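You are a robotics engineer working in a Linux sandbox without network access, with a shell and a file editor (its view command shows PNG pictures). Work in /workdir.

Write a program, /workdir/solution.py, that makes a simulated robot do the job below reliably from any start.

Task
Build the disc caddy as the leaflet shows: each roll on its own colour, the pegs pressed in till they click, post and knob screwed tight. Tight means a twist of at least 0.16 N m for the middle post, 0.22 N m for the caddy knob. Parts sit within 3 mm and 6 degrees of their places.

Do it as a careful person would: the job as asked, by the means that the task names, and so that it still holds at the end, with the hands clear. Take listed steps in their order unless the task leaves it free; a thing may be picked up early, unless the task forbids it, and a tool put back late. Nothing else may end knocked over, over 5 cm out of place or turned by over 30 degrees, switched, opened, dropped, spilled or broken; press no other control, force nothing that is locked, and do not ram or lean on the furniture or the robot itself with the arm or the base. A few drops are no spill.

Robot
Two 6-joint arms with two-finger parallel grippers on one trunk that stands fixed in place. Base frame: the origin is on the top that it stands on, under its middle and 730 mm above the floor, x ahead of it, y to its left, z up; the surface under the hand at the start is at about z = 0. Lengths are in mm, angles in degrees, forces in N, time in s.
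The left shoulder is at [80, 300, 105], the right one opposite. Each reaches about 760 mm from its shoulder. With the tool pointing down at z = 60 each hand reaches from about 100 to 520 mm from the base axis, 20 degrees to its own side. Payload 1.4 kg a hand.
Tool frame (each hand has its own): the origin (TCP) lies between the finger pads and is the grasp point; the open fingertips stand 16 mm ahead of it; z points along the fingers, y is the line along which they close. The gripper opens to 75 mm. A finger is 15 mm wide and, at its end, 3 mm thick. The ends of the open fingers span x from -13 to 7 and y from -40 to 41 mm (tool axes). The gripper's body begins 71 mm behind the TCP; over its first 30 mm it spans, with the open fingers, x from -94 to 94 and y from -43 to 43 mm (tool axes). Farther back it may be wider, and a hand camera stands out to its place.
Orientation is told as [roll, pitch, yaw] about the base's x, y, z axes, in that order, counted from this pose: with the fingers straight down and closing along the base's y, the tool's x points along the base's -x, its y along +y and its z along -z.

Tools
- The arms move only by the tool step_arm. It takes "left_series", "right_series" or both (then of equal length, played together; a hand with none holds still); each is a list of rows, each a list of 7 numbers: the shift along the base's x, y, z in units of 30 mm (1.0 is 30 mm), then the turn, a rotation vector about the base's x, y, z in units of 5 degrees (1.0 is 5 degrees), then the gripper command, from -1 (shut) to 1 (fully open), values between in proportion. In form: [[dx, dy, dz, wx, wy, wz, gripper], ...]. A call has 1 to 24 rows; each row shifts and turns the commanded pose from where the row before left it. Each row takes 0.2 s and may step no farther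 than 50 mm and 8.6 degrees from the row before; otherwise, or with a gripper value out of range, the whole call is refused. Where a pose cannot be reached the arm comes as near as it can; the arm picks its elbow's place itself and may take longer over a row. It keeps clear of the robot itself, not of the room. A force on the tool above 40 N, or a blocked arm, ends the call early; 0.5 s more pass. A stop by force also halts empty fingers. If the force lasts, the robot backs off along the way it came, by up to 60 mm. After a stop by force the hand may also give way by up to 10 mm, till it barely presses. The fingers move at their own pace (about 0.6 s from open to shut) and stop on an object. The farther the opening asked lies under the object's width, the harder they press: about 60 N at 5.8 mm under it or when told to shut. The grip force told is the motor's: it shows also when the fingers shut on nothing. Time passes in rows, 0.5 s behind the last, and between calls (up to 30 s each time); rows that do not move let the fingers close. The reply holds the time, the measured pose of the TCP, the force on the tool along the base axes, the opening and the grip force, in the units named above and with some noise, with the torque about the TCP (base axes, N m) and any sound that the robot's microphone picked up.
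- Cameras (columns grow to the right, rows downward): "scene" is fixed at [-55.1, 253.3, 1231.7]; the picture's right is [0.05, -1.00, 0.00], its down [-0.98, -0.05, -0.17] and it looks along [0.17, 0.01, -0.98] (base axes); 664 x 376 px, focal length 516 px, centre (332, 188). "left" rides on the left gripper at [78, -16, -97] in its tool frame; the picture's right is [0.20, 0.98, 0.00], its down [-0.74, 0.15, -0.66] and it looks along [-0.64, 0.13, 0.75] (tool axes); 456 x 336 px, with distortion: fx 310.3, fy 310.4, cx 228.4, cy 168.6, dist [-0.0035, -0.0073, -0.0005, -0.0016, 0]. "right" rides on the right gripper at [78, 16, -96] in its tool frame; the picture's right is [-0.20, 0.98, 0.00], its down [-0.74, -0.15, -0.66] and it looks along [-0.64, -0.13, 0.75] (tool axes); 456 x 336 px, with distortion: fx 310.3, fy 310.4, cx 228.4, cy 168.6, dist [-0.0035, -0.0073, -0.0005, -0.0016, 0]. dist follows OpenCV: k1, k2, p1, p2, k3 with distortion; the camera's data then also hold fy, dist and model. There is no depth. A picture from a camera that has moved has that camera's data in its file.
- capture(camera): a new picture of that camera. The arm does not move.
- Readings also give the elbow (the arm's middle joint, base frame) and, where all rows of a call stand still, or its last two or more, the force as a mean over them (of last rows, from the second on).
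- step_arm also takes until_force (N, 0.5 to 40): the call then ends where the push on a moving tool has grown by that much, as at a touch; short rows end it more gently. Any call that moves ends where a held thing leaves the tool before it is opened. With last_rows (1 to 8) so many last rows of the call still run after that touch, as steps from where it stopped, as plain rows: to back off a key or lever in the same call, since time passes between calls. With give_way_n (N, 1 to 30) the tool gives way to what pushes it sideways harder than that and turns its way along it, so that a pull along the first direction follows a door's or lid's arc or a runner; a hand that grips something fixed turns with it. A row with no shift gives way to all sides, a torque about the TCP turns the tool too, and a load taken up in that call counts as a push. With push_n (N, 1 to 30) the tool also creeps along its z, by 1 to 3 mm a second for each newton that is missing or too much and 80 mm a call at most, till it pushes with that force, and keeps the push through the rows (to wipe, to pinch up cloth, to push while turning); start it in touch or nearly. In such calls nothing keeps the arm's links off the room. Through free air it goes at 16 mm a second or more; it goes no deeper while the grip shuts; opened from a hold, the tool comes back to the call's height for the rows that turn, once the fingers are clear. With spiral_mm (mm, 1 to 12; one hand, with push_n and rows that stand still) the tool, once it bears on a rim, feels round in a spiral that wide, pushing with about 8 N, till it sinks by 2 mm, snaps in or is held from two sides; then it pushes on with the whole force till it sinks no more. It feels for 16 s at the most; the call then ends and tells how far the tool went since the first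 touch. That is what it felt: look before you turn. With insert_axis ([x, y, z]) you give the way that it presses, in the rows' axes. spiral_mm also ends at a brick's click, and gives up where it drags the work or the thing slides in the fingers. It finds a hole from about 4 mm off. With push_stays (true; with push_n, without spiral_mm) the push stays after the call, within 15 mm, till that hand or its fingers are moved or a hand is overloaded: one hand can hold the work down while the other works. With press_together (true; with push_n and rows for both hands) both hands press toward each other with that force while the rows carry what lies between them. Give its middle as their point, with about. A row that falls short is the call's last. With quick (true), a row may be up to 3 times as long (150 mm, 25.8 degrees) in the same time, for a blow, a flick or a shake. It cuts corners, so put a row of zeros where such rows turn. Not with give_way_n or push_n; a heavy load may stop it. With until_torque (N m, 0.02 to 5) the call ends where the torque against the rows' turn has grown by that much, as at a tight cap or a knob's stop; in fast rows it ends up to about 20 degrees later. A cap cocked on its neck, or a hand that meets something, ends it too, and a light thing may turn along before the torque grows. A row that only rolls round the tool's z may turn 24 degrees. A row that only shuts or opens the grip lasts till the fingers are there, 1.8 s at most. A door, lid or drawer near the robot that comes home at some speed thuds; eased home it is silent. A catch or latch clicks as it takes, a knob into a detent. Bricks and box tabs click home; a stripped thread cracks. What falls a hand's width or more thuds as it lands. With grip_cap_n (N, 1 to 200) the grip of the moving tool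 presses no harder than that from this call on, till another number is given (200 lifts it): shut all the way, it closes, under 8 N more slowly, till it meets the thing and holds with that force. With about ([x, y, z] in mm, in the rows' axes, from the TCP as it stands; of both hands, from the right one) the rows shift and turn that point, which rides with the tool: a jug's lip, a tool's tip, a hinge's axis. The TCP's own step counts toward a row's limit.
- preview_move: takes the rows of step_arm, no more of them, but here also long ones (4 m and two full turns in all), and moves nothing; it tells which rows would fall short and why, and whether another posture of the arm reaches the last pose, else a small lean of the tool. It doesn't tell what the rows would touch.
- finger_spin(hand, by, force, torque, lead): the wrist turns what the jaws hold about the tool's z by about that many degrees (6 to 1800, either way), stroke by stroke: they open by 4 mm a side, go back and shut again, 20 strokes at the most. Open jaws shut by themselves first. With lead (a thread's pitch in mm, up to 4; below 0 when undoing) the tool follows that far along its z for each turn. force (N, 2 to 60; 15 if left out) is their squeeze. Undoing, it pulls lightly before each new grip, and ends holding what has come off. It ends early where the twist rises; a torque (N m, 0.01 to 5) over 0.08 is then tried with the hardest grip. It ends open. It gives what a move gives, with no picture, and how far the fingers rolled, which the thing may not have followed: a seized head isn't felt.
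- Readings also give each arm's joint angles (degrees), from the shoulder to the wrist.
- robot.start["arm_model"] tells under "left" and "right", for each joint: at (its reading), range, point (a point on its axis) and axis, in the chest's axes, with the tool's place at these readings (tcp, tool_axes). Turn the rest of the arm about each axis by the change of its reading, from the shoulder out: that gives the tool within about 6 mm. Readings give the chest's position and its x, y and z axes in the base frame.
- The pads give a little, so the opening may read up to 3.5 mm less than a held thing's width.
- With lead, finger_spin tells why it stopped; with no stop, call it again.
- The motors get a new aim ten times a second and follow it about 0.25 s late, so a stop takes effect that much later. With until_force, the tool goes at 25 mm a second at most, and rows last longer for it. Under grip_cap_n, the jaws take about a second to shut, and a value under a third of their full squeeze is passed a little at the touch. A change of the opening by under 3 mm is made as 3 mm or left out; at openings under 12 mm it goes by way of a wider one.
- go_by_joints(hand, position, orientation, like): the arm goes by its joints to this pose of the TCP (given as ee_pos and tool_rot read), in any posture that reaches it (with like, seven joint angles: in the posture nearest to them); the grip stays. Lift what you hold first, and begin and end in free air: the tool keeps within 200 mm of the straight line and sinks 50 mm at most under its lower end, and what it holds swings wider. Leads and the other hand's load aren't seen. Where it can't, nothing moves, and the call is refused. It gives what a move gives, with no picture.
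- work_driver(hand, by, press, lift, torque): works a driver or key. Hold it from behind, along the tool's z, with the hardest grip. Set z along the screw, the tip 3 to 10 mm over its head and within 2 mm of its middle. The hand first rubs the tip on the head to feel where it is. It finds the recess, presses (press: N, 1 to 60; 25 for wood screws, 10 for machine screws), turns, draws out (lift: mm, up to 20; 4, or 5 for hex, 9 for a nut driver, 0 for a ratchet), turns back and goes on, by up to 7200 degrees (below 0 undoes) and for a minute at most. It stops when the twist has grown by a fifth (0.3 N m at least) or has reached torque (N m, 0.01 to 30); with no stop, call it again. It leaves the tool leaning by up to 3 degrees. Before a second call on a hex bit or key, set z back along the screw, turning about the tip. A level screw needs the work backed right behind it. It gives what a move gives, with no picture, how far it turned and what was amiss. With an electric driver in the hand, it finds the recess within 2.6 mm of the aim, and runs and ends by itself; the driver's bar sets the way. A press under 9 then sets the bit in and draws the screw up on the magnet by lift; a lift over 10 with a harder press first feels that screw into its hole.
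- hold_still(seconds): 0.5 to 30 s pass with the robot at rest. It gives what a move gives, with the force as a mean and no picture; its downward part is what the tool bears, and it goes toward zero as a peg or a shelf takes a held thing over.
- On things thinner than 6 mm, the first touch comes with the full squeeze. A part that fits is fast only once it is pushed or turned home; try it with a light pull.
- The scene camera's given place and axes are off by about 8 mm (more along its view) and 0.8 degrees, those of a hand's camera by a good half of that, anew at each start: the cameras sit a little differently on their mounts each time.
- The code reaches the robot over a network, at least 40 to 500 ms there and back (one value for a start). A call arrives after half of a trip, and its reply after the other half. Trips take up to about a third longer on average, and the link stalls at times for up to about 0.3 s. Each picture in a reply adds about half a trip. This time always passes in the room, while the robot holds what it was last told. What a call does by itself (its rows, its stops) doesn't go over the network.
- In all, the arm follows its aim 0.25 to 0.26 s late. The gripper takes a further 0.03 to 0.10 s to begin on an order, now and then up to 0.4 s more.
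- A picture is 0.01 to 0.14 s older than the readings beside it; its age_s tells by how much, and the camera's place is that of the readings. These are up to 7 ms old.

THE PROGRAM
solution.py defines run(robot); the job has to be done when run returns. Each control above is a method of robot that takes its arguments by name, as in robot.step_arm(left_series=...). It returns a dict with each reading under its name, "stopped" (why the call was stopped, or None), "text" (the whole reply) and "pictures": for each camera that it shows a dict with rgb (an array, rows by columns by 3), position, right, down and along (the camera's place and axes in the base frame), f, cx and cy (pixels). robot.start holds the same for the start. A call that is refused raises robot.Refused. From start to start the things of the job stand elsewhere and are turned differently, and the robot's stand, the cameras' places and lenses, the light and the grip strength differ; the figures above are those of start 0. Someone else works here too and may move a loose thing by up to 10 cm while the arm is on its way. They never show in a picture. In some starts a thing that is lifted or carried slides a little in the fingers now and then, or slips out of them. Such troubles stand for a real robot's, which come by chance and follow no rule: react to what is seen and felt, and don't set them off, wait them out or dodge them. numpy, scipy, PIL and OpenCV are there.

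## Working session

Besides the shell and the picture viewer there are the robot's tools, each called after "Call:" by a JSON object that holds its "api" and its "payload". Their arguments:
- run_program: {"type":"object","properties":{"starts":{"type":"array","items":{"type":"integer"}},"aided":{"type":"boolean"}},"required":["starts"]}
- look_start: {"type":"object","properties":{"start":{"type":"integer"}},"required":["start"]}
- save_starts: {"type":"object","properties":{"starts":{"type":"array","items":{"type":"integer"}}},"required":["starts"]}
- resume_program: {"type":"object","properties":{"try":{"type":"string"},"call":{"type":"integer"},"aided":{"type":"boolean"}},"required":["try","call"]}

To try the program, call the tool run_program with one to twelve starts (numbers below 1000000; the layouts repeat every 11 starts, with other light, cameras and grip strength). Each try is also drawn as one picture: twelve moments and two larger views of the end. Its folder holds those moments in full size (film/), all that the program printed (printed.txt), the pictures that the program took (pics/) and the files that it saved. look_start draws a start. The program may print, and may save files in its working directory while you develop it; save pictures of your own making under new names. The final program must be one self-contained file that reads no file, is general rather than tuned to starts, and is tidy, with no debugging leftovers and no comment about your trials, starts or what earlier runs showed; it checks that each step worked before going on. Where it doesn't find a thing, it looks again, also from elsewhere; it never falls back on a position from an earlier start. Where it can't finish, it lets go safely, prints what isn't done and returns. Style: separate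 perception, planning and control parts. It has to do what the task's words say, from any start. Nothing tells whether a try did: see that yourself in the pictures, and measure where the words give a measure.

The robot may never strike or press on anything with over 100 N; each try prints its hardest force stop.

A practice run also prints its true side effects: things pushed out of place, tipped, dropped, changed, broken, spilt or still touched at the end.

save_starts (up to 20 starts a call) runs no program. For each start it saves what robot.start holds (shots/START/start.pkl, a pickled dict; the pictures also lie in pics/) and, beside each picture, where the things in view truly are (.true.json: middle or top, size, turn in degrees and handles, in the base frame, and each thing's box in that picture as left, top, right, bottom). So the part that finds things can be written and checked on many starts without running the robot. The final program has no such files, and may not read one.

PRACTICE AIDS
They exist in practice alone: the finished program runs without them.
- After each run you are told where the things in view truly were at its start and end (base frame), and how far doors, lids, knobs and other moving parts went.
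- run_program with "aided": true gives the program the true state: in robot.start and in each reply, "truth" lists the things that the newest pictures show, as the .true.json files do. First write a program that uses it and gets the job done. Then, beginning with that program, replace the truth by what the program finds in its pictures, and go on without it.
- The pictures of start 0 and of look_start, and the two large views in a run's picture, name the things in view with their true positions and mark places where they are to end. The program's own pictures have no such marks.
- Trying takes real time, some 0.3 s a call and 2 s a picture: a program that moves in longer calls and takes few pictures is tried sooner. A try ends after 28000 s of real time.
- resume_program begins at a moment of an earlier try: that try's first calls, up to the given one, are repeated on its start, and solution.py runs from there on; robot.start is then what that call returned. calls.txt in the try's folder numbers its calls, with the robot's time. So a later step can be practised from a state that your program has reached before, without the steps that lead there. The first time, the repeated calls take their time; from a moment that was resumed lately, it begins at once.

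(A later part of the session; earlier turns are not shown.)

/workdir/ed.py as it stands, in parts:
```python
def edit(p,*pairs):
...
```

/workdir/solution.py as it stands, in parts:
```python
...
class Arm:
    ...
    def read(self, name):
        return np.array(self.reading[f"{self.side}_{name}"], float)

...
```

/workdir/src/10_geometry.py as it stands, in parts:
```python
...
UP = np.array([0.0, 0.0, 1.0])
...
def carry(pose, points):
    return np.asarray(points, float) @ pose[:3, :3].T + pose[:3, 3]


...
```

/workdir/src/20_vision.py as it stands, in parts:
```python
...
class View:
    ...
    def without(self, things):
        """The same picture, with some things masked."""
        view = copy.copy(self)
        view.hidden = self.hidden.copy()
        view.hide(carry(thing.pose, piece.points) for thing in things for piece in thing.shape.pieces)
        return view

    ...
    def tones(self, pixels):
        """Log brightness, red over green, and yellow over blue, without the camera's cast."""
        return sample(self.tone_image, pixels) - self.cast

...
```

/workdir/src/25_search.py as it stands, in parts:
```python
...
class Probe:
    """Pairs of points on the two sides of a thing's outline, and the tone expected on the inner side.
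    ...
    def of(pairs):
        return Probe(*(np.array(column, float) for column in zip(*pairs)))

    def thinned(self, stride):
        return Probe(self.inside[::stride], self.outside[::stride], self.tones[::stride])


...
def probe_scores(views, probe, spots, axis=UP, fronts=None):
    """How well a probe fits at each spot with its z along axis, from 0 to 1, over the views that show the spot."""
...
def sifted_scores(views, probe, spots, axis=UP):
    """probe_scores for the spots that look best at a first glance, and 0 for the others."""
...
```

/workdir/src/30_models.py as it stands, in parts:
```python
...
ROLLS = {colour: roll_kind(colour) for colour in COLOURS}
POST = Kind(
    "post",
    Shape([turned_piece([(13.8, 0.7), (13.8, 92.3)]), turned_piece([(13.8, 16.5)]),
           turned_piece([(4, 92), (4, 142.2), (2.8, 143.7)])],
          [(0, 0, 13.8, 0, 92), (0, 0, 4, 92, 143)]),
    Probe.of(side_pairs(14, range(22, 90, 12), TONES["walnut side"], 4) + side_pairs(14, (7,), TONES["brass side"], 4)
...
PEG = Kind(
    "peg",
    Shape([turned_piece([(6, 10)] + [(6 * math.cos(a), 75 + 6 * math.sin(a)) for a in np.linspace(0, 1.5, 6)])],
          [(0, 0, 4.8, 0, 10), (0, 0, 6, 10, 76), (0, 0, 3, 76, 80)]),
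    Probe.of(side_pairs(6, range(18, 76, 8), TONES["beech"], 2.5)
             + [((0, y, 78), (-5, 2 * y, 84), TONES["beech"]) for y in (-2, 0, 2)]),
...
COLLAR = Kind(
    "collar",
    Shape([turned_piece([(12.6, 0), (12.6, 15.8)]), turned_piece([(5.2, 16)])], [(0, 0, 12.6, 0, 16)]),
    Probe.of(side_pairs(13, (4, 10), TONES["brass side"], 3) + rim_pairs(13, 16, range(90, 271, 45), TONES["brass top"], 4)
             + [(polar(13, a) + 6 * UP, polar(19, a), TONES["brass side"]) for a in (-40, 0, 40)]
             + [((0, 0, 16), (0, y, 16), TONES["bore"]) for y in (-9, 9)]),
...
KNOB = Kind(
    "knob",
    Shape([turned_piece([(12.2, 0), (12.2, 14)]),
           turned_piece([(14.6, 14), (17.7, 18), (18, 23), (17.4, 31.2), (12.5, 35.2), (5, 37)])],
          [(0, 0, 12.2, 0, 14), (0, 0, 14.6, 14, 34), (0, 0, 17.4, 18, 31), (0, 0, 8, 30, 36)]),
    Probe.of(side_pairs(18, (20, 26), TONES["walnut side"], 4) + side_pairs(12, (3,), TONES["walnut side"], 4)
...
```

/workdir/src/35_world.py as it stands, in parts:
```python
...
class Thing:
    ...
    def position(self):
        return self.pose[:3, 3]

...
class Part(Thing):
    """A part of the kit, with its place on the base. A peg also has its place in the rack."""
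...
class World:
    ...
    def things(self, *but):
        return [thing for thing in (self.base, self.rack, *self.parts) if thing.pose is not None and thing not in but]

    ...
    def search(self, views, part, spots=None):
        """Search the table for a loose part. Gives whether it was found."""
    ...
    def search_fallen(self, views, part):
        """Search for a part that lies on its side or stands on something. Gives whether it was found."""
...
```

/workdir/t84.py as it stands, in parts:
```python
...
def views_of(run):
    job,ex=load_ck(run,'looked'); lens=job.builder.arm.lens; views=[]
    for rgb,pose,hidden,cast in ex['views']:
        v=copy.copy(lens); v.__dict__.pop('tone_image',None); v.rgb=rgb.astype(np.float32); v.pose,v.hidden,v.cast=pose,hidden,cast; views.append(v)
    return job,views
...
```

```bash
cd /workdir && cat src/70_skills*
```

```text
# ======================================================================================
# Control: what one arm can do
# ======================================================================================

GUARD = 22.0
NEIGHBOURHOOD = 135.0
SEARCH_PATTERN = [(0, 0), (0, 0), (-1.5, 0), (1.5, 0), (0, 1.4), (0, -1.4), (-3, 0), (3, 0), (0, 0)]
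TURNING_SQUEEZE, SNUG, WRIST_FRICTION = 15.0, 0.15, 0.12
PEG_ON_RIM = 11.5


class Worker:
    """An arm with its camera and what it holds: the part, and that part's pose in the tool's axes."""

    def __init__(self, arm, other, world):
        self.arm, self.other, self.world = arm, other, world
        self.part = self.held = self.gripped = self.slack = self.aim = None
        self.seat, self.yaw, self.awkward = np.eye(4), 0.0, False

    def planner(self, *but):
        load = np.zeros((0, 3)) if self.part is None else load_points(self.part.shape, self.held)
        return Planner(self.arm, self.other, self.world, load, but)

    # ---- Moving and looking about

    @property
    def carried(self):
        return Thing(self.part.shape, self.arm.tool @ self.held)

    def go(self, goal):
        if goal is None:
            raise Trouble("a pose is out of reach")
        self.aim = goal
        self.arm.travel(self.planner().route(self.arm.tool, goal))
        self.aim = None

    def sink_to(self, goal, **options):
        """Go down the vertical through a pose."""
        self.aim = goal
        self.arm.follow(self.planner().upright_path(goal, self.arm.tool[2, 3], goal[2, 3]), 20, 1, **options)
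        if self.arm.hindered or self.arm.tool[2, 3] > goal[2, 3] + 25:
            raise Trouble("something is in the way down")
        self.aim = None

    def rise(self):
        self.go(self.planner().gate(self.arm.tool))

    def park(self):
        self.go(self.planner().parking_pose())

    def views_from(self, poses):
        views = []
        for pose in poses:
            try:
                self.arm.travel(self.planner().route(self.arm.tool, pose))
            except Trouble:
                continue
            views.append(self.arm.look().without([] if self.part is None else [self.carried]))
        if views and not self.arm.calibrated:
            self.arm.cast = colour_cast(views)
        return self.arm.revise(views)

    def scan(self, count, spots=None):
        """Pictures of some spots, or of all the table round this arm."""
        self.rise()
        if self.part is None:
            self.arm.set_jaws(0)
        return self.views_from(self.planner().survey_poses(self.arm.lens, count, spots))

    def calibrate(self, centre):
        """Learn the arm's errors and its camera's cast by looking at the base from all round. Gives the views."""
        arm, world = self.arm, self.world
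        self.rise()
        arm.set_jaws(FULL_OPENING)
        views = self.views_from(self.planner().calibration_poses(centre, 8))
        sightings = [(view.angles, world.sight_base(view)) for view in views]
        sightings = [sighting for sighting in sightings if sighting[1] is not None]
        if len(sightings) < 4:
            raise Trouble("the base cannot be seen well enough")
        arm.model, base, misfits = arm.model.calibrated(sightings)
        note("calibrated", arm.side, len(sightings), arm.model.errors, base[:3, 3], misfits)  # DEV
        if world.base.pose is None:
            world.set_base(base)
        else:
            arm.model = arm.model.shifted_to(base, world.base.pose)
        arm.calibrated = True
        return arm.revise(views)

    # ---- Taking and letting go

    def sight(self, part, reach):
        """A loose part's pose as the camera has it now."""
        view = self.arm.look()
        seen = self.world.locate(view, part, reach)
        if seen is None:
            self.world.lose(part)
            raise Trouble(f"the {part.kind.name} is not where it was")
        return seen

    def pick(self, part, grip):
        """Grip a part where it stands, and lift it a little."""
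        arm, kind, planner = self.arm, part.kind, self.planner(part)
        _, yaw = planner.taking(kind, grip, part.position)
        opening = kind.grip_width + ROOM_TO_TAKE
        self.go(planner.viewing_pose(arm.masked(arm.lens, opening), part.position, kind.height, yaw))
        arm.set_jaws(opening, grip_cap_n=kind.squeeze)
        foot = self.sight(part, 16)[:3, 3]
        self.go(planner.reachable(raised(holding(grip, pose_of(foot), yaw), kind.height - kind.grip_height + 18)))
        self.sink_to(holding(grip, pose_of(self.sight(part, 8)[:3, 3]), yaw), until_force=GUARD)
        for _ in range(3):
            seen = self.sight(part, 5)
            grasp = holding(grip, pose_of(seen[:3, 3]), yaw)
            miss = length(carry(grasp, PAD) - carry(arm.tool, PAD))
            note("grasp miss", miss, difference(grasp, arm.tool)[3:])  # DEV
            arm.settle(grasp, PAD, 0.9, 3)
            if miss < 3:
                break
        held = inverse(arm.tool) @ seen
        arm.set_jaws(0)
        note("opening", arm.opening, arm.read("finger_force"), "held", held[:3, 3])  # DEV
        if abs(arm.opening - kind.grip_width + 1) > 4:
            part.last_seen = part.position
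            self.world.take_up(part)
            raise Trouble(f"the fingers did not get the {kind.name}")
        self.part, self.awkward = part, False
        self.held = self.gripped = squared(held)
        self.world.take_up(part)
        if arm.glide(raised(arm.tool, 15), 12):
            raise Trouble(f"the {kind.name} did not come up")

    def release(self):
        """Open the fingers on a part that stands at its seat."""
        part, self.part = self.part, None
        part.pose = self.seat @ pose_of(max(self.gap, 0) * UP)
        self.relax()
        self.arm.set_jaws(part.kind.grip_width + ROOM_TO_LET_GO)

    def relax(self):
        if self.slack is not None:
            self.arm.ease(self.slack)
        self.slack = None

    def back_off(self):
        """After trouble: stop pushing, give up a part that is no longer in the fingers, and rise."""
        arm = self.arm
        if self.aim is not None:
            self.world.setbacks.append(self.aim)
        self.relax()
        if self.part is None:
            if arm.jaw == -1 and arm.opening > 5:
                arm.set_jaws(arm.opening + 12)
        elif arm.holds_something():
            self.held = self.gripped = self.world.search_held(arm.look(), arm.tool, self.part, self.held)
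        else:
            self.part.last_seen, self.part = carry(arm.tool, self.held[:3, 3]), None
        self.rise()

    # ---- Bringing a part to its seat

    @property
    def gap(self):
        """How far the foot of the held part is above the seat."""
        return (inverse(self.seat) @ self.arm.tool @ self.held)[2, 3]

    def over_seat(self, gap):
        return holding(self.held, self.seat @ pose_of(gap * UP), self.yaw)

    def require_grip(self, good, complaint):
        if not good:
            self.awkward = True
            raise Trouble(f"the {self.part.kind.name} {complaint}")

    def check_load(self, view):
        """Measure the held part, starting from how it was gripped or had last clearly slid."""
        held = self.world.locate_held(view, self.arm.tool, self.part, self.gripped)
        if held is None:
            raise Trouble(f"the {self.part.kind.name} is not seen in the fingers")
        self.held = held
        if length(difference(held, self.gripped)[:3]) > 3:
            self.gripped = held

    def align(self, needed=True):
        """Measure the held part and the base in one picture."""
        view = self.arm.look()
        self.check_load(view)
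        base = self.world.locate_base(view, self.carried)
        if base is not None:
            self.seat = base @ pose_of(self.part.seat)
        elif needed:
            self.world.base_in_doubt = True
            raise Trouble("the base is not where it was")

    def bring(self, yaw=None):
        """Carry the held part to just above where it meets the caddy."""
        kind, planner = self.part.kind, self.planner()
        self.seat = self.world.base.pose @ pose_of(self.part.seat)
        merit, self.yaw = planner.giving(kind, self.held, self.seat[:3, 3]) if yaw is None else (1, yaw)
        note("bring", kind.name, round(merit), "twist", round(self.yaw - self.arm.model.bearing(self.seat[:3, 3])))  # DEV
        self.require_grip(merit > -1.5, "cannot be brought to its place in this grip")
        self.go(planner.highest(self.over_seat(kind.entry + 7), 38))
        self.align()
        self.sink_to(self.over_seat(kind.entry + 7))
        self.hover()

    def hover(self, shift=(0, 0)):
        """Line the held part up just above where it meets the caddy, shifted ahead and to the left."""
        for _ in range(3):
            self.align()
            self.seat = shifted(self.seat, rot_z(self.yaw) @ (*shift, 0))
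            goal, foot = self.over_seat(self.part.kind.entry + 4.5), self.held[:3, 3]
            miss = length((carry(goal, foot) - carry(self.arm.tool, foot))[:2])
            self.arm.settle(goal, foot)
            note("aligned", round(miss, 1), (inverse(self.seat) @ self.arm.tool @ self.held)[:3, 3])  # DEV
            if miss < 4:
                break

    def lower(self, gaps):
        """Go down through heights above the seat, until something holds the part up."""
        self.slack = self.arm.strain
        for gap in gaps:
            stopped = self.arm.glide(self.over_seat(gap), 8, rest=1)
            note("down", gap, (inverse(self.seat) @ self.arm.tool @ self.held)[:3, 3], self.arm.read("ft_force"))  # DEV
            if stopped:
                raise Trouble(f"stopped on the way down: {stopped}")
            if self.gap > max(gap, 0) + 5.5:
                break

    def tries(self):
        """Yield with the held part over its seat; if asked for more, lift it off the rim and hover beside that."""
        for attempt, shift in enumerate(SEARCH_PATTERN):
            if attempt:
                note("rim", (inverse(self.seat) @ self.arm.tool @ self.held)[:3, 3])  # DEV
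                self.relax()
                self.arm.glide(self.over_seat(self.gap + 5))
                self.hover(shift)
            yield
        raise Trouble(f"the {self.part.kind.name} does not go down")

    def seek(self, gaps, goal):
        """Lower the held part until its gap is under goal."""
        for _ in self.tries():
            self.lower(gaps)
            if self.gap < goal:
                return

    def put_down(self, spot):
        """Stand the held part on the table."""
        part, planner = self.part, self.planner()
        self.seat = pose_of(spot)
        _, self.yaw = planner.giving(part.kind, self.held, spot)
        self.go(planner.reachable(self.over_seat(50)))
        self.check_load(self.arm.look())
        self.sink_to(self.over_seat(12))
        self.arm.settle(self.over_seat(10), self.held[:3, 3], 1.5, 3)
        self.lower([3, -6])
        self.release()
        part.pose = standing(spot)
        self.sight(part, 8)

    def lay_down(self, spot):
        """Lower the held part, however it hangs, till it meets the table, and let go."""
        planner = self.planner()
        self.go(planner.overhead(spot, self.arm.model.bearing(spot), 0))
        self.arm.follow(planner.upright_path(self.arm.tool, self.arm.tool[2, 3], 20), 20, 1, until_force=GUARD / 2)
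        self.arm.set_jaws(FULL_OPENING)
        self.part.last_seen, self.part = spot, None

    def confirm(self, part, gap, below, above):
        """Look whether a part that has been let go stands where it should. Gives its pose and its gap."""
        found = self.world.locate_seated(self.arm.look(), part, gap)
        if found is None or length(found[1][:2]) > 2.5 or length(found[1][3:5]) > 4 or not below < found[1][2] < above:
            raise Trouble(f"the {part.kind.name} does not sit right")
        return found[0], found[1][2]

    def set_in(self):
        """Put the held part into its pocket or over the rod."""
        part, entry = self.part, self.part.kind.entry
        self.bring()
        self.seek([entry - 6, *np.arange(entry - 16, 5, -12), 2, -2.5], 3)
        self.release()
        self.confirm(part, 0, -6, 8)
        self.world.set_mounted(part)

    def press(self, forces):
        self.arm.ease(self.slack)
        self.arm.press(self.held[:3, 3], forces)
        note("pressed", (inverse(self.seat) @ self.arm.tool @ self.held)[:3, 3], self.arm.clicked or None)  # DEV

    def enter_socket(self):
        """Find the socket's hole: there a light push takes the peg well below the rim.

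        A hard push on the rim would swing the peg out of the fingers, so in doubt it gets only a moderate one."""
        rim = PEG_ON_RIM
        for _ in self.tries():
            self.lower([3])
            rim = min(max(rim, self.gap), PEG_ON_RIM + 3)
            if self.gap < rim - 1:
                self.press((9, 14))
                depth = rim - self.gap
                if not self.arm.clicked and 5 < depth < 6:
                    self.press((19, 24))
                if self.arm.clicked or depth >= 6:
                    return

    def grip_anew(self):
        """Take a fresh hold of a peg that stands in its socket, as it may have slid up between the pads."""
        self.relax()
        self.arm.set_jaws(PEG.grip_width + ROOM_TO_LET_GO)
        self.arm.settle(self.over_seat(4), PAD, 1.0, 3)
        self.slack = self.arm.strain
        self.arm.set_jaws(0)

    def press_in(self):
        """Press the held peg into its socket till it clicks."""
        arm, part = self.arm, self.part
        self.bring()
        arm.clicked = False
        self.enter_socket()
        for attempt in range(3):
            if arm.clicked or length((self.carried.position - self.seat[:3, 3])[:2]) > 6:
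                break
            if attempt:
                self.grip_anew()
            self.press(range(19, 45, 5))
        if not arm.clicked:
            raise Trouble("the peg did not click")
        self.release()
        self.world.set_mounted(part)

    # ---- Screwing

    def turn_to(self, yaw, centre, pace=40.0, **options):
        """Turn the hand about the vertical through centre. Gives the reason for an early end, or None."""
        arm = self.arm
        twist = (yaw_of(arm.tool) - arm.model.bearing(centre) + 180) % 360 - 180
        return arm.follow(turning_path(arm.model, arm.tool, centre, yaw - arm.model.bearing(centre) - twist), pace, **options)

    def start_thread(self):
        """Set the held part on its thread and give it a first turn."""
        part, kind = self.part, self.part.kind
        foot = carry(self.world.base.pose, part.seat + (kind.entry + 4) * UP)
        first, last = self.planner().widest_stroke(kind, self.held, foot)
        note("first stroke", first, last)  # DEV
        self.require_grip(abs(self.arm.opening - kind.grip_width) < 5, "hangs by its thin end")
        self.require_grip(first - last > 40, "cannot be turned in this grip")
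        self.bring(min(first - 5, (first + last) / 2 + 60))
        self.seek([kind.entry - 5, kind.catch - 5], kind.catch + 4)
        self.turn_to(max(last, self.yaw - 120), self.seat[:3, 3], 15, until_torque=SNUG)
        note("started", (inverse(self.seat) @ self.arm.tool @ self.held)[:3, 3], self.arm.read("ft_force"))  # DEV
        self.release()
        part.threaded = True

    def tighten(self, kind, centre, first, last):
        """Turn on in small steps, reading the twist at rest. Gives whether it has passed the tight one for sure."""
        twists = []
        for yaw in np.arange(first - 5, max(last, first - 75), -5):
            self.turn_to(yaw, centre, 6, rest=2)
            twists.append(self.arm.read("wrist_torque")[2] - WRIST_FRICTION)
            if twists[-1] > kind.tight + 0.08:
                break
        note("twists", np.array(twists) + WRIST_FRICTION)  # DEV
        return max(twists) > kind.tight + 0.03

    def screw_tight(self, part):
        """Turn a part that has caught its thread down to its seat, stroke by stroke, and tighten it."""
        arm, kind = self.arm, part.kind
        grip, first, last = self.planner(part).best_strokes(kind, part.position)
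        opening, gap = kind.grip_width + ROOM_TO_TAKE, part.position[2] - part.seat[2]
        note("strokes", first, last, grip[:3, 2])  # DEV
        arm.set_jaws(opening)
        self.go(self.planner().reachable(raised(holding(grip, pose_of(part.position), first), 25)))
        foot, gap = self.confirm(part, gap, -3, kind.catch + 5)
        self.sink_to(holding(grip, pose_of(foot[:3, 3]), first), until_force=GUARD)
        snug = False
        for stroke in range(int((kind.catch + 4) / THREAD_LEAD * 360 / (first - last)) + 4):
            if snug or stroke % 3 == 0:
                foot, gap = self.confirm(part, gap, -4, kind.catch + 5)
            centre = foot[:3, 3]
            arm.settle(holding(grip, pose_of(centre), first), PAD, 1.0, 3)
            arm.set_jaws(0, grip_cap_n=200 if snug else TURNING_SQUEEZE)
            tight = snug and self.tighten(kind, centre, first, last)
            stopped = not snug and self.turn_to(last, centre, until_torque=SNUG)
            note("stroke", stroke, snug, bool(stopped), round(yaw_of(arm.tool) - first), arm.read("wrist_torque"), arm.read("ft_force"), arm.opening)  # DEV
            arm.set_jaws(opening)
            if tight and gap < 4:
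                return self.world.set_mounted(part)
            snug = bool(stopped)
            self.turn_to(first, centre)
        raise Trouble(f"the {kind.name} does not get tight")
```

```bash
cd /workdir && cat src/80_job* && cat devlog.py && cat f_drop.py f_look.py
```

```text
# ======================================================================================
# The job
# ======================================================================================

ATTEMPTS = 8


class Job:
    """The leaflet's steps. The arm nearer to the base builds; the other hands it what it cannot reach."""

    def __init__(self, robot):
        self.robot = robot
        self.world = World(View(robot.start["pictures"]["scene"]))
        left, right = Arm(robot, "left"), Arm(robot, "right")
        self.builder, self.helper = Worker(left, right, self.world), Worker(right, left, self.world)

    def build(self):
        self.persist(self.survey)
        for step in self.world.steps:
            while parts := [part for part in step if not part.mounted]:
                part = self.choose(parts)
                note("=====", part.kind.name)  # DEV
                self.persist(self.mount, part)
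                checkpoint(self, str(sum(part.mounted for part in self.world.parts)))  # DEV

    def choose(self, parts):
        """Of the parts of one step, one that can be taken straight to its seat, those hemmed in by the room first.

        Any peg may go into any socket."""
        known = [part for part in parts if part.pose is not None]
        known.sort(key=lambda part: self.world.room.clearance(part.position[None]))
        for part, place in itertools.product(known, parts):
            if part.kind is place.kind and len(parts) > 1:
                seat = carry(self.world.base.pose, place.seat)
                if self.builder.planner(part).best_grip(part.kind, part.position, seat) is not None:
                    part.seat, place.seat = place.seat, part.seat
                    return part
        return parts[0]

    @contextlib.contextmanager
    def tolerating_trouble(self):
        try:
            yield
        except (Trouble, self.robot.Refused) as trouble:
            print(f"Trouble: {trouble}")
            note("TROUBLE", trouble)  # DEV

    def persist(self, step, *arguments):
        """Do a step; after trouble, back off and try again."""
        for attempt in range(ATTEMPTS):
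            with self.tolerating_trouble():
                for worker in (self.helper, self.builder) if attempt else ():
                    worker.back_off()
                return step(*arguments)
        raise Trouble("giving up after too many attempts at one step")

    def survey(self):
        """Find the base, calibrate the nearer arm on it, and find the parts."""
        for _ in range(2):
            self.helper.park()
            views = self.builder.scan(10)
            base, score = max((search_base([view]) for view in views), key=lambda found: found[1])
            note("base", base[:3, 3], score)  # DEV
            reach = [length(base[:3, 3] - worker.arm.model.foot) for worker in (self.builder, self.helper)]
            if score > FOUND and reach[0] < reach[1] + 30:
                close_views = self.builder.calibrate(base[:3, 3])
                return self.world.take_in(self.builder.arm.revise(views) + close_views[::3])
            self.builder, self.helper = self.helper, self.builder
        raise Trouble("the base is not found")

    def call_helper(self):
        self.builder.park()
        if not self.helper.arm.calibrated:
            self.helper.calibrate(self.world.base.position)

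    def find(self, part):
        """Look for a part round where it was last seen, then all over the table with each arm."""
        world = self.world
        if part.last_seen is not None:
            spots = spots_round(part.last_seen, NEIGHBOURHOOD, 30)
            if world.search_again(self.builder.scan(3, spots), part, part.last_seen):
                return
        if world.search_again(self.builder.scan(10), part):
            return
        self.call_helper()
        views = self.helper.scan(8)
        self.helper.park()
        if not world.search_again(views, part):
            part.last_seen = world.base.position
            raise Trouble(f"the {part.kind.name} is not found")

    def find_base(self):
        views = self.builder.scan(3, spots_round(self.world.base.position, NEIGHBOURHOOD, 30))
        if not self.world.search_base_again(views):
            raise Trouble("the base is not found")

    def relay(self, part, seat):
        """Stand a part where the builder can take it to its seat."""
        kind, builder = part.kind, self.builder.planner(part)
        for worker in (self.builder, self.helper):
            if worker is self.helper:
                self.call_helper()
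            planner = worker.planner(part)
            for spot in planner.free_spots(part, builder.model.foot)[:25]:
                grip = planner.best_grip(kind, part.position, spot)
                if grip is not None and builder.best_grip(kind, spot, seat) is not None:
                    worker.pick(part, grip)
                    worker.put_down(spot)
                    return worker.park() if worker is self.helper else None
        self.world.room.allow_closer()
        raise Trouble(f"the {kind.name} is out of reach")

    def set_aside(self, worker):
        """Stand the part in a hand on the table."""
        planner, part = worker.planner(), worker.part
        spots = (spot for spot in planner.free_spots(part, self.builder.arm.model.foot)
                 if planner.giving(part.kind, worker.held, spot)[0] > 0)
        spot = next(spots, None)
        if spot is None:
            raise Trouble(f"there is no room to put the {part.kind.name} down")
        worker.put_down(spot)

    def fetch(self, part):
        """Get a part into the builder's hand."""
        seat = carry(self.world.base.pose, part.seat)
        if part.pose is None:
            self.find(part)
        grip = self.builder.planner(part).best_grip(part.kind, part.position, seat)
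        if grip is None:
            self.relay(part, seat)
            grip = self.builder.planner(part).best_grip(part.kind, part.position, seat)
        if grip is None:
            raise Trouble(f"the {part.kind.name} cannot be taken")
        self.builder.pick(part, grip)

    def mount(self, part):
        builder = self.builder
        if self.helper.part is not None:
            self.set_aside(self.helper)
            self.helper.park()
        if self.world.base_in_doubt:
            self.find_base()
        if builder.part is not None and builder.awkward:
            self.set_aside(builder)
        if builder.part is None and not part.threaded:
            self.fetch(part)
        if part.kind is PEG:
            builder.press_in()
        elif not part.kind.tight:
            builder.set_in()
        else:
            if not part.threaded:
                builder.start_thread()
            builder.screw_tight(part)

    def clear_hand(self, worker):
        """Put down what a hand still holds, upright if that can be done, and take the hand away."""
        with self.tolerating_trouble():
            worker.back_off()
            if worker.part is not None:
                self.set_aside(worker)
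        if worker.part is not None:
            for spot in worker.planner().free_spots(worker.part, worker.arm.model.foot)[:ATTEMPTS]:
                with self.tolerating_trouble():
                    worker.lay_down(spot)
                    break
        with self.tolerating_trouble():
            worker.park()


def run(robot):
    job = Job(robot)
    job = resumed(robot, job)  # DEV
    try:
        with job.tolerating_trouble():
            job.build()
    finally:
        for worker in (job.builder, job.helper):
            job.clear_hand(worker)
    left = [part.kind.name for step in job.world.steps for part in step if not part.mounted]
    print("Not done: " + ", ".join(left) if left else "The caddy is built.")


# ---- development log (not part of the final program)
import pickle as _pk, traceback as _tb, time as _time
LOG = []
NOTES = open('notes.txt', 'w')
def note(*a):
    with np.printoptions(precision=2, suppress=True, linewidth=200):
        print(f'[{_Proxy.calls + _Proxy.base} p{_Proxy.pics} t{_Proxy.t:.0f}]', *a, file=NOTES, flush=True)
def peaks(scores, spots, apart, count):
    """The indices of the best spots that lie apart."""
    scores, found = scores.copy(), []
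    while len(found) < count and scores.max() > 0:
        found.append(int(scores.argmax()))
        scores[np.linalg.norm(spots - spots[found[-1]], axis=1) < apart] = 0
    return found
class _Proxy:
    calls = 0; pics = 0; t = 0; base = 0
    def __init__(s, r): s._r = r
    def __getattr__(s, n):
        a = getattr(s._r, n)
        if not callable(a) or isinstance(a, type): return a
        def f(**k):
            _Proxy.calls += 1
            r = a(**k); _Proxy.t = r.get('time', _Proxy.t)
            if n == 'capture': _Proxy.pics += 1
            LOG.append(dict(kind=n, n=_Proxy.calls, pic=_Proxy.pics, args=k, r={x: y for x, y in r.items() if x != 'pictures'},
                            meta={c: {x: y for x, y in p.items() if x != 'rgb'} for c, p in (r.get('pictures') or {}).items()}))
            ex = [l for l in r.get('text', '').split('\n') if l and not l.startswith(('left_', 'right_', 'chest', 'time', 'left joints', 'right joints', 'stops so far'))]
            if n != 'capture' and (ex or r.get('stopped')): note('  !', n, ex)
            return r
        return f
_look = Arm.look
def _logged_look(self):
    v = _look(self); v.index = _Proxy.pics
    LOG.append(dict(kind='view', pic=v.index, side=self.side, angles=v.angles, pose=v.pose.copy(), opening=self.opening, mount=self.model.mount, errors=self.model.errors))
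    return v
Arm.look = _logged_look
_fit_pose = fit_pose
def fit_pose(view, shape, pose, *a, **k):
    f = _fit_pose(view, shape, pose, *a, **k)
    names = {id(x.shape): x.name for x in [POST, PEG, LID, COLLAR, KNOB, *ROLLS.values()]}; names[id(BASE_SHAPE)] = 'base'; names[id(RACK_SHAPE)] = 'rack'
    if hasattr(view, 'index'):
        name = names.get(id(shape), 'base' if shape.pieces[0] is BASE_SHAPE.pieces[0] else 'rack')
        LOG.append(dict(kind='fit', pic=view.index, name=name, cam=view.pose.copy(), prior=pose.copy(), pose=f.pose.copy(), support=f.support, count=f.count,
                        px=outline(view, shape, f.pose, a[1] if len(a) > 1 else k.get('others', ()), 4).pixels.astype(np.float16)))
    return f
_run = run
def run(robot):
    t0 = _time.time()
    try: _run(_Proxy(robot))
    except Exception:
        note(_tb.format_exc()); print(_tb.format_exc()[-120:])
        import gc
        for o in gc.get_objects():
            if type(o) is Job: checkpoint(o, 'crash'); break
    finally:
        note('real', _time.time() - t0, 'cpu', _time.process_time())
        _pk.dump((robot.start, LOG), open('log.pkl', 'wb'))
def checkpoint(job, name, **extra):
    arms = [job.builder.arm, job.helper.arm]; robot = job.robot; readings = [a.reading for a in arms]; job.robot = None
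    for a in arms: a.robot = None; a.reading = {k: v for k, v in a.reading.items() if k != 'pictures'}
    class P(_pk.Pickler):
        def persistent_id(s, o): return o.__name__ if isinstance(o, type) and globals().get(o.__name__) is o and o.__module__ == Job.__module__ else None
    with open(f'ck_{name}.pkl', 'wb') as f: P(f).dump((job, extra))
    job.robot = robot
    for a, d in zip(arms, readings): a.robot = robot; a.reading = d
    note('CHECKPOINT', name, 'call', _Proxy.calls + _Proxy.base)
def restore(robot, run, name):
    class U(_pk.Unpickler):
        def persistent_load(s, n): return globals()[n]
    job, extra = U(open(f'/workdir/runs/{run}/ck_{name}.pkl', 'rb')).load()
    kinds = {k.name: k for k in [POST, PEG, LID, COLLAR, KNOB, *ROLLS.values()]}
    for p in job.world.parts: p.kind = kinds[p.kind.name]; p.shape = p.kind.shape
    job.world.base.shape = BASE_SHAPE; job.world.rack.shape = RACK_SHAPE; job.robot = robot
    job.world.room.__dict__.setdefault('berth', 12.0)
    for a in (job.builder.arm, job.helper.arm): a.robot = robot; a.reading = robot.start
    return job, extra
_Job = Job.__init__
def _job_init(s, robot):
    if not RESUME: _Job(s, robot)
Job.__init__ = _job_init
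def resumed(robot, job):
    if not RESUME: return job
    _Proxy.base = RESUME[2]
    job = restore(robot, *RESUME[:2])[0]
    if job.world.base.pose is not None: Job.survey = lambda s: None
    return job
def _truth(job, tag):
    for cam in ('scene', job.builder.arm.side):
        T = job.robot.capture(camera=cam).get('truth') or []
        T = T.get('things', T) if isinstance(T, dict) else T
        note('TRUTH', tag, cam, [(t['name'], np.round(t.get('centre', t.get('middle'))).tolist(), np.round(t['size']).tolist(), round(t['yaw'])) for t in T if t['name'] in tag])
def _build(job):
    job.persist(job.survey); w = job.builder; W = job.world
    rng = np.random.default_rng(int(W.base.position[0] * 100))
    for part, name in [(W.knob, 'caddy knob'), (W.collar, 'brass collar'), (W.rolls['blue'], 'disc roll'), (W.rolls['pink'], 'disc roll'), (W.pegs[2], 'guide peg'), (W.post, 'middle post')]:
        with job.tolerating_trouble():
            note('=====', part.kind.name)
            job.fetch(part); pl = w.planner(); w.rise()
            goal = pl.above(w.over_seat.__func__(type('X', (), dict(held=w.held, seat=W.base.pose, yaw=w.arm.model.bearing(W.base.position)))(), 60))
            path = w.planner().route(w.arm.tool, goal)[1]
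            k = int(len(path) * rng.uniform(0.25, 0.7)) + 1
            send = w.arm.robot
            class R:
                def __getattr__(s, n): return getattr(send, n)
                def step_arm(s, **kw):
                    rows = kw[w.arm.side + '_series']; j = max(1, int(len(rows) * rng.uniform(0.1, 0.5)))
                    for r in rows[j:]: r[6] = jaw_value(part.kind.grip_width + 12)
                    return send.step_arm(**kw)
            w.arm.robot = R(); w.arm.follow(path, rest=1); w.arm.robot = send
            w.arm.jaw = 1.0; part.last_seen = w.arm.tool[:3, 3]; w.part = None
            job.robot.hold_still(seconds=5)
            note('dropped at', part.last_seen)
            _truth(job, name)
    checkpoint(job, 'dropped')
Job.build = _build
def _build(job):
    w = job.builder
    views = w.scan(10)
    for c in ((380, 120, 0), (260, 380, 0)): views += w.scan(3, spots_round(np.array(c), NEIGHBOURHOOD, 30))
    checkpoint(job, 'looked', views=[(v.rgb.astype(np.uint8), v.pose, v.hidden, v.cast) for v in views])
Job.build = _build
```

```bash
cd /workdir && cat t83.py t84.py dev.py ed.py sm.sh; ls runs | tail -22 | tr '\n' ' '
```

```text
exec(open('/workdir/dev.py').read())
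import time
run=sys.argv[1]
job,ex=load_ck(run,'looked'); W=job.world; lens=job.builder.arm.lens; views=[]
for rgb,pose,hidden,cast in ex['views']:
    v=copy.copy(lens); v.__dict__.pop('tone_image',None); v.rgb=rgb.astype(np.float32); v.pose,v.hidden,v.cast=pose,hidden,cast; views.append(v)
ims=[]; quiet=len(sys.argv)>2
_n=note
def note(*a):
    if a[0]=='fallen':
        if not quiet or len(seen)<2: _n(*a[1:])
        seen.append(1)
    else: _n(*a)
for part in W.parts:
    if part.pose is None and not part.mounted:
        t=time.time(); seen=[]; vs=[v.without(W.things(part,W.lid)) for v in views]
        W.search(vs,part); part.pose=None; W0=0
        ok=W.search_fallen(views,part); print('==',part.kind.name,ok,round(time.time()-t))
        if ok:
            print('   middle',carry(part.pose,part.kind.height/2*UP),'axis',part.pose[:3,2])
            fits=[W.fit_fallen(v,part,part.pose,8) for v in views]; k=max(range(len(views)),key=lambda k:fits[k].count*fits[k].support)
            ims.append(draw(views[k],[(part.shape,fits[k].pose)],2,(views[k].project(carry(fits[k].pose,part.kind.height/2*UP)),400,400),1.3))
        part.pose=None
cv2.imwrite(f'tmp/f_{run}.png',np.hstack(ims))
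exec(open('/workdir/dev.py').read())
def views_of(run):
    job,ex=load_ck(run,'looked'); lens=job.builder.arm.lens; views=[]
    for rgb,pose,hidden,cast in ex['views']:
        v=copy.copy(lens); v.__dict__.pop('tone_image',None); v.rgb=rgb.astype(np.float32); v.pose,v.hidden,v.cast=pose,hidden,cast; views.append(v)
    return job,views
if __name__=='__main__':
  rows=[]
  for run,mid,h in (('050_start3',(402,218,14),41),('051_start6',(399,112,14),123)):
    job,views=views_of(run); W=job.world; part=W.post; axis=polar(1,h); pose=pose_of(np.array(mid)-71.5*axis,frames_along(axis,(1,1,1)))
    fits=[W.fit_fallen(v,part,pose,8) for v in views]; ks=sorted(range(len(views)),key=lambda k:-fits[k].count)[:4]
    print([(round(fits[k].support,2),fits[k].count) for k in ks])
    rows.append(np.hstack([draw(views[k],[(part.shape,fits[k].pose)],2,(views[k].project(carry(fits[k].pose,71*UP)),380,380),1.5) for k in ks]))
    for k in ks:
        v=views[k]; P=fits[k].pose; F=frames_along(P[:3,2],v.eye-P[:3,3]); pr=POST.probe
        t=v.tones(v.project(P[:3,3]+pr.inside@F.T)); print(k,'wal',t[:12].mean(0),t[:12].std(0),'brass',t[12:17].mean(0),'rod',t[-4:].mean(0),probe_scores([v],pr,P[None,:3,3],P[:3,2]))
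  cv2.imwrite('tmp/a.png',np.vstack(rows))
import glob, pickle, sys, json
for f in sorted(glob.glob('/workdir/src/*.py')): exec(compile(open(f).read(),f,'exec'))
from mont import montage, bgr
np.set_printoptions(precision=2,suppress=True,linewidth=170)
def draw(view,items,scale=2,crop=None,gain=1):
    im=cv2.resize(np.clip(view.rgb[:,:,::-1]*gain,0,255).astype(np.uint8),None,fx=scale,fy=scale,interpolation=cv2.INTER_CUBIC)
    for k,it in enumerate(items):
        px=it if isinstance(it,np.ndarray) else outline(view,it[0],it[1],spacing=max(1.5,6/scale)).pixels
        for u in px: cv2.circle(im,tuple(np.round((u+.5)*scale-.5).astype(int)),0 if scale<3 else 1,[(0,0,255),(0,255,0),(255,255,0),(255,0,255)][k%4],-1)
    if crop is not None:
        c,w,h=crop; c=(np.array(c)*scale).astype(int); im=cv2.copyMakeBorder(im,h,h,w,w,0)[max(c[1]+h//2,0):,max(c[0]+w//2,0):][:h,:w]
    return im
def load_views(run):
    start,LOG=pickle.load(open(f'/workdir/runs/{run}/log.pkl','rb')); V={}; last=None
    files=sorted(f for f in glob.glob(f'/workdir/runs/{run}/pics/*.png') if not f.split('/')[-1].startswith('000'))
    files.sort(key=lambda f:int(f.split('/')[-1].split('_')[0])); files=files[len(files)-sum(e['kind']=='capture' for e in LOG):]
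    for e in LOG:
        if e['kind']=='capture': last=e
        if e['kind']=='view':
            side=e['side']; m=dict(last['meta'][side]); m['rgb']=cv2.imread(files[last['pic']-1])[:,:,::-1]
            v=View(m,e['mount']); v.hide(c.reshape(8,3) for c in hand_sections(e['opening'],HAND_BOXES[:1])); v.angles=e['angles']; v.pose=e['pose']; v.e=e; v.n=last['n']; v.index=e['pic']; V[e['pic']]=v
    return start,LOG,V
def note(*a): print(*a)
def load_ck(run,name,n=None):
    class U(pickle.Unpickler):
        def persistent_load(s,n): return globals()[n]
    job,extra=U(open(f'/workdir/runs/{run}/ck_{name}.pkl','rb')).load()
    kinds={k.name:k for k in [POST,PEG,LID,COLLAR,KNOB,*ROLLS.values()]}
    for p in job.world.parts: p.kind=kinds[p.kind.name]; p.shape=p.kind.shape
    job.world.base.shape=BASE_SHAPE; job.world.rack.shape=RACK_SHAPE
    return job if not extra else (job,extra)
def peaks(scores, spots, apart, count):
    """The indices of the best spots that lie apart."""
    scores, found = scores.copy(), []
    while len(found) < count and scores.max() > 0:
        found.append(int(scores.argmax()))
        scores[np.linalg.norm(spots - spots[found[-1]], axis=1) < apart] = 0
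    return found
def edit(p,*pairs):
    p='/workdir/src/'+p if not p.startswith('/') else p
    import glob; p=glob.glob(p+'*')[0]
    s=open(p).read()
    for a,b in pairs:
        assert s.count(a)==1,(p,a,s.count(a))
        s=s.replace(a,b)
    open(p,'w').write(s)
#!/bin/bash
# sm.sh RUNPREFIX : one line per try
for d in runs/$1_start*; do f=$d/notes.txt; echo "${d#runs/} snaps $(grep -c -E "! step_arm.*(snap|click)" $f) rims $(grep -c ' rim ' $f) cal $(grep -c calibrated $f) picks $(grep -c '] opening' $f) tw $(grep twists $f | sed 's/.* \([0-9.]*\) *\]$/\1/' | tr '\n' ' ') z $(grep 'seated post' $f | tail -1 | sed 's/.*post \[//' | awk '{print $3}') $(grep 'seated knob' $f | tail -1 | sed 's/.*knob \[//' | awk '{print $3}') $(grep -E '  ! ' $f | grep -c -E 'leant|crack|thud') $(grep -E 'TROUBLE' $f | cut -c1-60| tr '\n' ' ')"; done
046_start69 046_start70 046_start71 046_start72 047_start66 048_start73 048_start74 048_start75 048_start76 048_start77 048_start78 048_start79 048_start80 048_start81 048_start82 048_start83 048_start84 049_start10 049_start3 049_start6 050_start3 051_start6 
```

```bash
cd /workdir && python - <<'P'
import glob,re,collections
first=collections.defaultdict(list); later=collections.defaultdict(list)
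for f in sorted(glob.glob('runs/04[0-8]_*/notes.txt')):
    seen=False
    for l in open(f):
        if '=====' in l: seen=True
        m=re.search(r'\] search (.*?) (\[.*\])',l)
        if m:
            v=eval(m[2]); k=m[1].split()[-1]
            (later if seen else first)[k].append((v[0][-1] if v else 0, v[1][-1] if len(v)>1 else 0))
for k in first:
    a=sorted(x[0] for x in first[k]); print(k,len(a),'min',a[:8],'med',a[len(a)//2],'second max',sorted(x[1] for x in first[k])[-4:])
    print('   later',sorted(later[k]))
P
```

```text
roll 300 min [0.43, 0.43, 0.46, 0.48, 0.51, 0.51, 0.52, 0.52] med 0.73 second max [0.3, 0.3, 0.3, 0.31]
   later [(0.49, 0.17), (0.59, 0.16), (0.59, 0.19), (0.6, 0.13), (0.61, 0.18), (0.65, 0.09), (0.65, 0.17), (0.65, 0.18), (0.67, 0.13), (0.67, 0.23), (0.68, 0.11), (0.68, 0.19), (0.69, 0.11), (0.69, 0.16), (0.7, 0.15), (0.72, 0.26), (0.73, 0.16), (0.76, 0.15)]
post 60 min [0.36, 0.39, 0.4, 0.41, 0.42, 0.44, 0.44, 0.45] med 0.53 second max [0.32, 0.32, 0.34, 0.37]
   later [(0.15, 0.08), (0.15, 0.09), (0.15, 0.09), (0.15, 0.09), (0.15, 0.14), (0.16, 0.08), (0.16, 0.14), (0.16, 0.14), (0.16, 0.15), (0.16, 0.15), (0.16, 0.15), (0.17, 0.11), (0.17, 0.14), (0.19, 0.11), (0.19, 0.15), (0.2, 0.18), (0.21, 0.15), (0.21, 0.15), (0.21, 0.16), (0.21, 0.16), (0.21, 0.16)]
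lid 60 min [0.56, 0.56, 0.56, 0.63, 0.64, 0.65, 0.65, 0.66] med 0.69 second max [0.32, 0.32, 0.33, 0.33]
   later [(0.66, 0.2), (0.69, 0.23), (0.77, 0.24)]
collar 60 min [0.19, 0.24, 0.3, 0.3, 0.31, 0.32, 0.33, 0.33] med 0.44 second max [0.25, 0.26, 0.26, 0.27]
   later [(0.23, 0.1), (0.52, 0.09), (0.52, 0.12), (0.59, 0.1)]
knob 60 min [0.37, 0.42, 0.43, 0.43, 0.46, 0.46, 0.46, 0.48] med 0.56 second max [0.38, 0.39, 0.39, 0.4]
   later [(0.62, 0.24)]
```

```bash
cd /workdir && python - <<'P'
from ed import edit
edit('25',('''    def thinned(self, stride):
        return Probe(self.inside[::stride], self.outside[::stride], self.tones[::stride])
''','''    def thinned(self, stride):
        return Probe(self.inside[::stride], self.outside[::stride], self.tones[::stride])

    def lit(self):
        """The probe for a thing that lies, whose side is turned to the light."""
        return Probe(self.inside, self.outside, self.tones * [1, 0.85, 0.8] + [0.4, 0, 0])
'''))
edit('35',('''            scores = sifted_scores(views, kind.probe, feet, axis)
            guesses''','''            scores = sifted_scores(views, kind.probe if axis is UP else kind.probe.lit(), feet, axis)
            guesses'''))
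P
cat > t85.py <<'P'
exec(open('/workdir/t84.py').read().split("if __name__")[0])
import time
run=sys.argv[1]; job,views=views_of(run); W=job.world
def note(*a):
    if a[0]=='fallen':
        if len(seen)<3: print('   ',*a[1:])
        seen.append(1)
    else: print(*a)
lost=[p for p in W.parts if p.pose is None and not p.mounted and p.kind is not PEG]
for part in lost:
    vs=[v.without(W.things(part,W.lid)) for v in views]
    W.search(vs,part)
    if part.pose is not None and probe_scores(vs,part.kind.probe,part.position[None])[0]<0.45: part.pose=None
for part in lost:
    if part.pose is None:
        t=time.time(); seen=[]; ok=W.search_fallen(views,part); print('==',part.kind.name,ok,round(time.time()-t))
        if ok: print('   middle',carry(part.pose,part.kind.height/2*UP),'axis',part.pose[:3,2])
if len(sys.argv)>2:
  for k in (POST,ROLLS['green'],ROLLS['white'],KNOB,COLLAR):
    part=Part.of(k,UP); t=time.time(); seen=[]; ok=W.search_fallen(views,part); print('== NEG',k.name,ok,round(time.time()-t))
P
(python t85.py 050_start3 n > tmp/a.txt 2>&1 &) ; python t85.py 051_start6 n > tmp/b.txt 2>&1; sleep 5; cat tmp/a.txt tmp/b.txt | cut -c1-230
```

```text
search blue roll [(368.0, 198.0, 0.0, 0.6), (325.0, 192.0, 0.0, 0.15)]
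search pink roll [(318.0, 170.0, 0.0, 0.66), (288.0, 175.0, 0.0, 0.19)]
search post [(170.0, -12.0, 0.0, 0.2), (378.0, 115.0, 0.0, 0.19)]
search collar [(308.0, 32.0, 0.0, 0.58), (440.0, 55.0, 0.0, 0.22)]
search knob [(175.0, -15.0, 0.0, 0.64), (395.0, 118.0, 0.0, 0.42)]
    0.41 [433.53  50.14  13.8 ] [-0.53  0.85  0.  ] [(0.64, 42), (0.84, 65), (0.71, 35), (0.6, 62), (0.87, 52)]
    0.41 [432.98  52.08  13.8 ] [-0.59  0.81  0.  ] [(0.65, 43), (0.87, 67), (0.61, 63), (0.88, 53)]
    0.38 [433.95  48.41  13.8 ] [-0.46  0.89  0.  ] [(0.62, 41), (0.86, 66), (0.6, 61), (0.88, 51)]
== post True 37
   middle [401.41 111.84  12.15] axis [-0.53  0.85 -0.02]
    0.35 [299.82 235.72  13.8 ] [-0.69 -0.73  0.  ] [(0.49, 35), (0.46, 33)]
    0.35 [363.03 139.47  13.8 ] [ 0.59 -0.81  0.  ] [(0.73, 36), (0.63, 44)]
    0.35 [360.3 137.3  13.8] [ 0.65 -0.76  0.  ] [(0.67, 34), (0.62, 43)]
== NEG post False 39
    0.32 [155.97  -7.26  25.  ] [0.64 0.77 0.  ] [(0.42, 36), (0.34, 31), (0.48, 43)]
    0.31 [165.11  -9.19  25.  ] [0.46 0.89 0.  ] [(0.55, 44), (0.33, 31), (0.48, 37)]
    0.3 [153.56   1.51  25.  ] [0.79 0.61 0.  ] [(0.53, 31), (0.46, 42), (0.35, 31)]
== NEG green roll False 6
    0.34 [213.36 132.09  25.  ] [-0.99 -0.13  0.  ] []
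    0.33 [127.61  78.31  25.  ] [0.46 0.89 0.  ] [(0.3, 31), (0.33, 32)]
    0.33 [203.05 100.44  25.  ] [-0.74  0.68  0.  ] [(0.42, 39), (0.4, 39)]
== NEG white roll False 6
    0.45 [467.18 328.05  17.4 ] [-0.94 -0.34  0.  ] []
    0.41 [472.23 333.35  17.4 ] [-1.   -0.06  0.  ] []
    0.41 [292.68 181.63  17.4 ] [-0.17  0.98  0.  ] []
== NEG knob False 6
    0.31 [297.05  35.2   16.  ] [0. 0. 1.] [(0.87, 34), (0.8, 33)]
    0.24 [288.97  40.39  12.6 ] [ 0.92 -0.38  0.  ] []
    0.23 [294.38  46.12  12.6 ] [ 0.5  -0.87  0.  ] []
== NEG collar True 5
```

```bash
cd /workdir && sleep 20; cat tmp/a.txt | cut -c1-230
```

```text
search blue roll [(428.0, 92.0, 0.0, 0.34), (438.0, 128.0, 0.0, 0.19)]
search pink roll [(338.0, 68.0, 0.0, 0.69), (300.0, 82.0, 0.0, 0.21)]
search post [(272.0, -65.0, 0.0, 0.24), (455.0, 160.0, 0.0, 0.16)]
search collar [(452.0, 162.0, 0.0, 0.48), (360.0, 180.0, 0.0, 0.41)]
search knob [(280.0, -72.0, 0.0, 0.55), (268.0, -468.0, 0.0, 0.34)]
    0.34 [428.75  92.5    0.  ] [0. 0. 1.] [(0.6, 31), (0.42, 39), (0.59, 54), (0.65, 60), (0.56, 73), (0.59, 77)]
    0.32 [443.34 114.61  25.  ] [-0.13 -0.99  0.  ] [(0.9, 45), (0.83, 62), (0.98, 53), (0.88, 73), (0.96, 107), (0.96, 107)]
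    0.3 [427.61  65.81  25.  ] [0.46 0.89 0.  ] [(0.86, 63), (0.81, 38), (0.97, 36), (0.88, 81), (0.98, 95), (0.95, 122)]
== blue roll True 6
   middle [437.17  93.31  26.31] axis [-0.35 -0.94  0.01]
    0.49 [352.35 172.68  13.8 ] [0.74 0.67 0.  ] [(0.89, 42), (0.96, 51), (0.82, 41), (0.67, 38), (0.88, 58), (0.76, 89), (0.91, 49), (0.94, 83)]
    0.46 [358.23 170.17  13.8 ] [0.69 0.72 0.  ] [(0.82, 31), (0.96, 52), (0.8, 43), (0.6, 33), (0.92, 61), (0.76, 90), (0.91, 49), (0.93, 81)]
    0.45 [346.67 178.81  13.8 ] [0.79 0.61 0.  ] [(0.91, 41), (0.96, 51), (0.81, 42), (0.89, 59), (0.75, 88), (0.91, 49), (0.94, 83)]
== post True 39
   middle [402.31 219.88  13.77] axis [0.76 0.65 0.01]
    0.36 [335.91 194.97  13.8 ] [0.87 0.49 0.  ] []
    0.35 [315.62 161.56  41.08] [0.79 0.61 0.  ] [(0.58, 42), (0.59, 44), (0.6, 36), (0.65, 50), (0.65, 55), (0.63, 72), (0.71, 42), (0.67, 70)]
    0.34 [367.73 160.95  13.8 ] [0.64 0.77 0.  ] [(0.82, 31), (0.88, 38)]
== NEG post False 38
    0.31 [250.04  66.72  25.  ] [-0.94 -0.34  0.  ] [(0.59, 32), (0.52, 37), (0.45, 36), (0.56, 34), (0.52, 58)]
    0.31 [257.11  57.09  25.  ] [-0.99 -0.13  0.  ] [(0.54, 31), (0.64, 38), (0.46, 44), (0.51, 41), (0.56, 36)]
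    0.31 [171.36   3.31  25.  ] [0.46 0.89 0.  ] [(0.58, 56), (0.48, 39), (0.47, 43)]
== NEG green roll False 6
    0.34 [58.   73.24 25.  ] [0.91 0.42 0.  ] [(0.43, 32)]
    0.33 [59.81 64.01 25.  ] [0.79 0.61 0.  ] []
    0.32 [56.88 82.79 25.  ] [0.98 0.22 0.  ] [(0.59, 40)]
== NEG white roll False 5
    0.38 [258.5  -39.76  17.4 ] [ 0.5  -0.87  0.  ] []
    0.37 [273.9  -42.52  17.4 ] [-0.06 -1.    0.  ] []
    0.37 [336.43 216.24  44.4 ] [ 0.89 -0.45  0.  ] [(0.63, 32), (0.5, 32), (0.45, 31)]
== NEG knob False 6
    0.28 [366.35 170.65   0.  ] [0. 0. 1.] []
    0.24 [444.09 161.9   12.6 ] [-0.99 -0.13  0.  ] []
    0.24 [433.47 161.2   12.6 ] [1. 0. 0.] []
== NEG collar False 6
```

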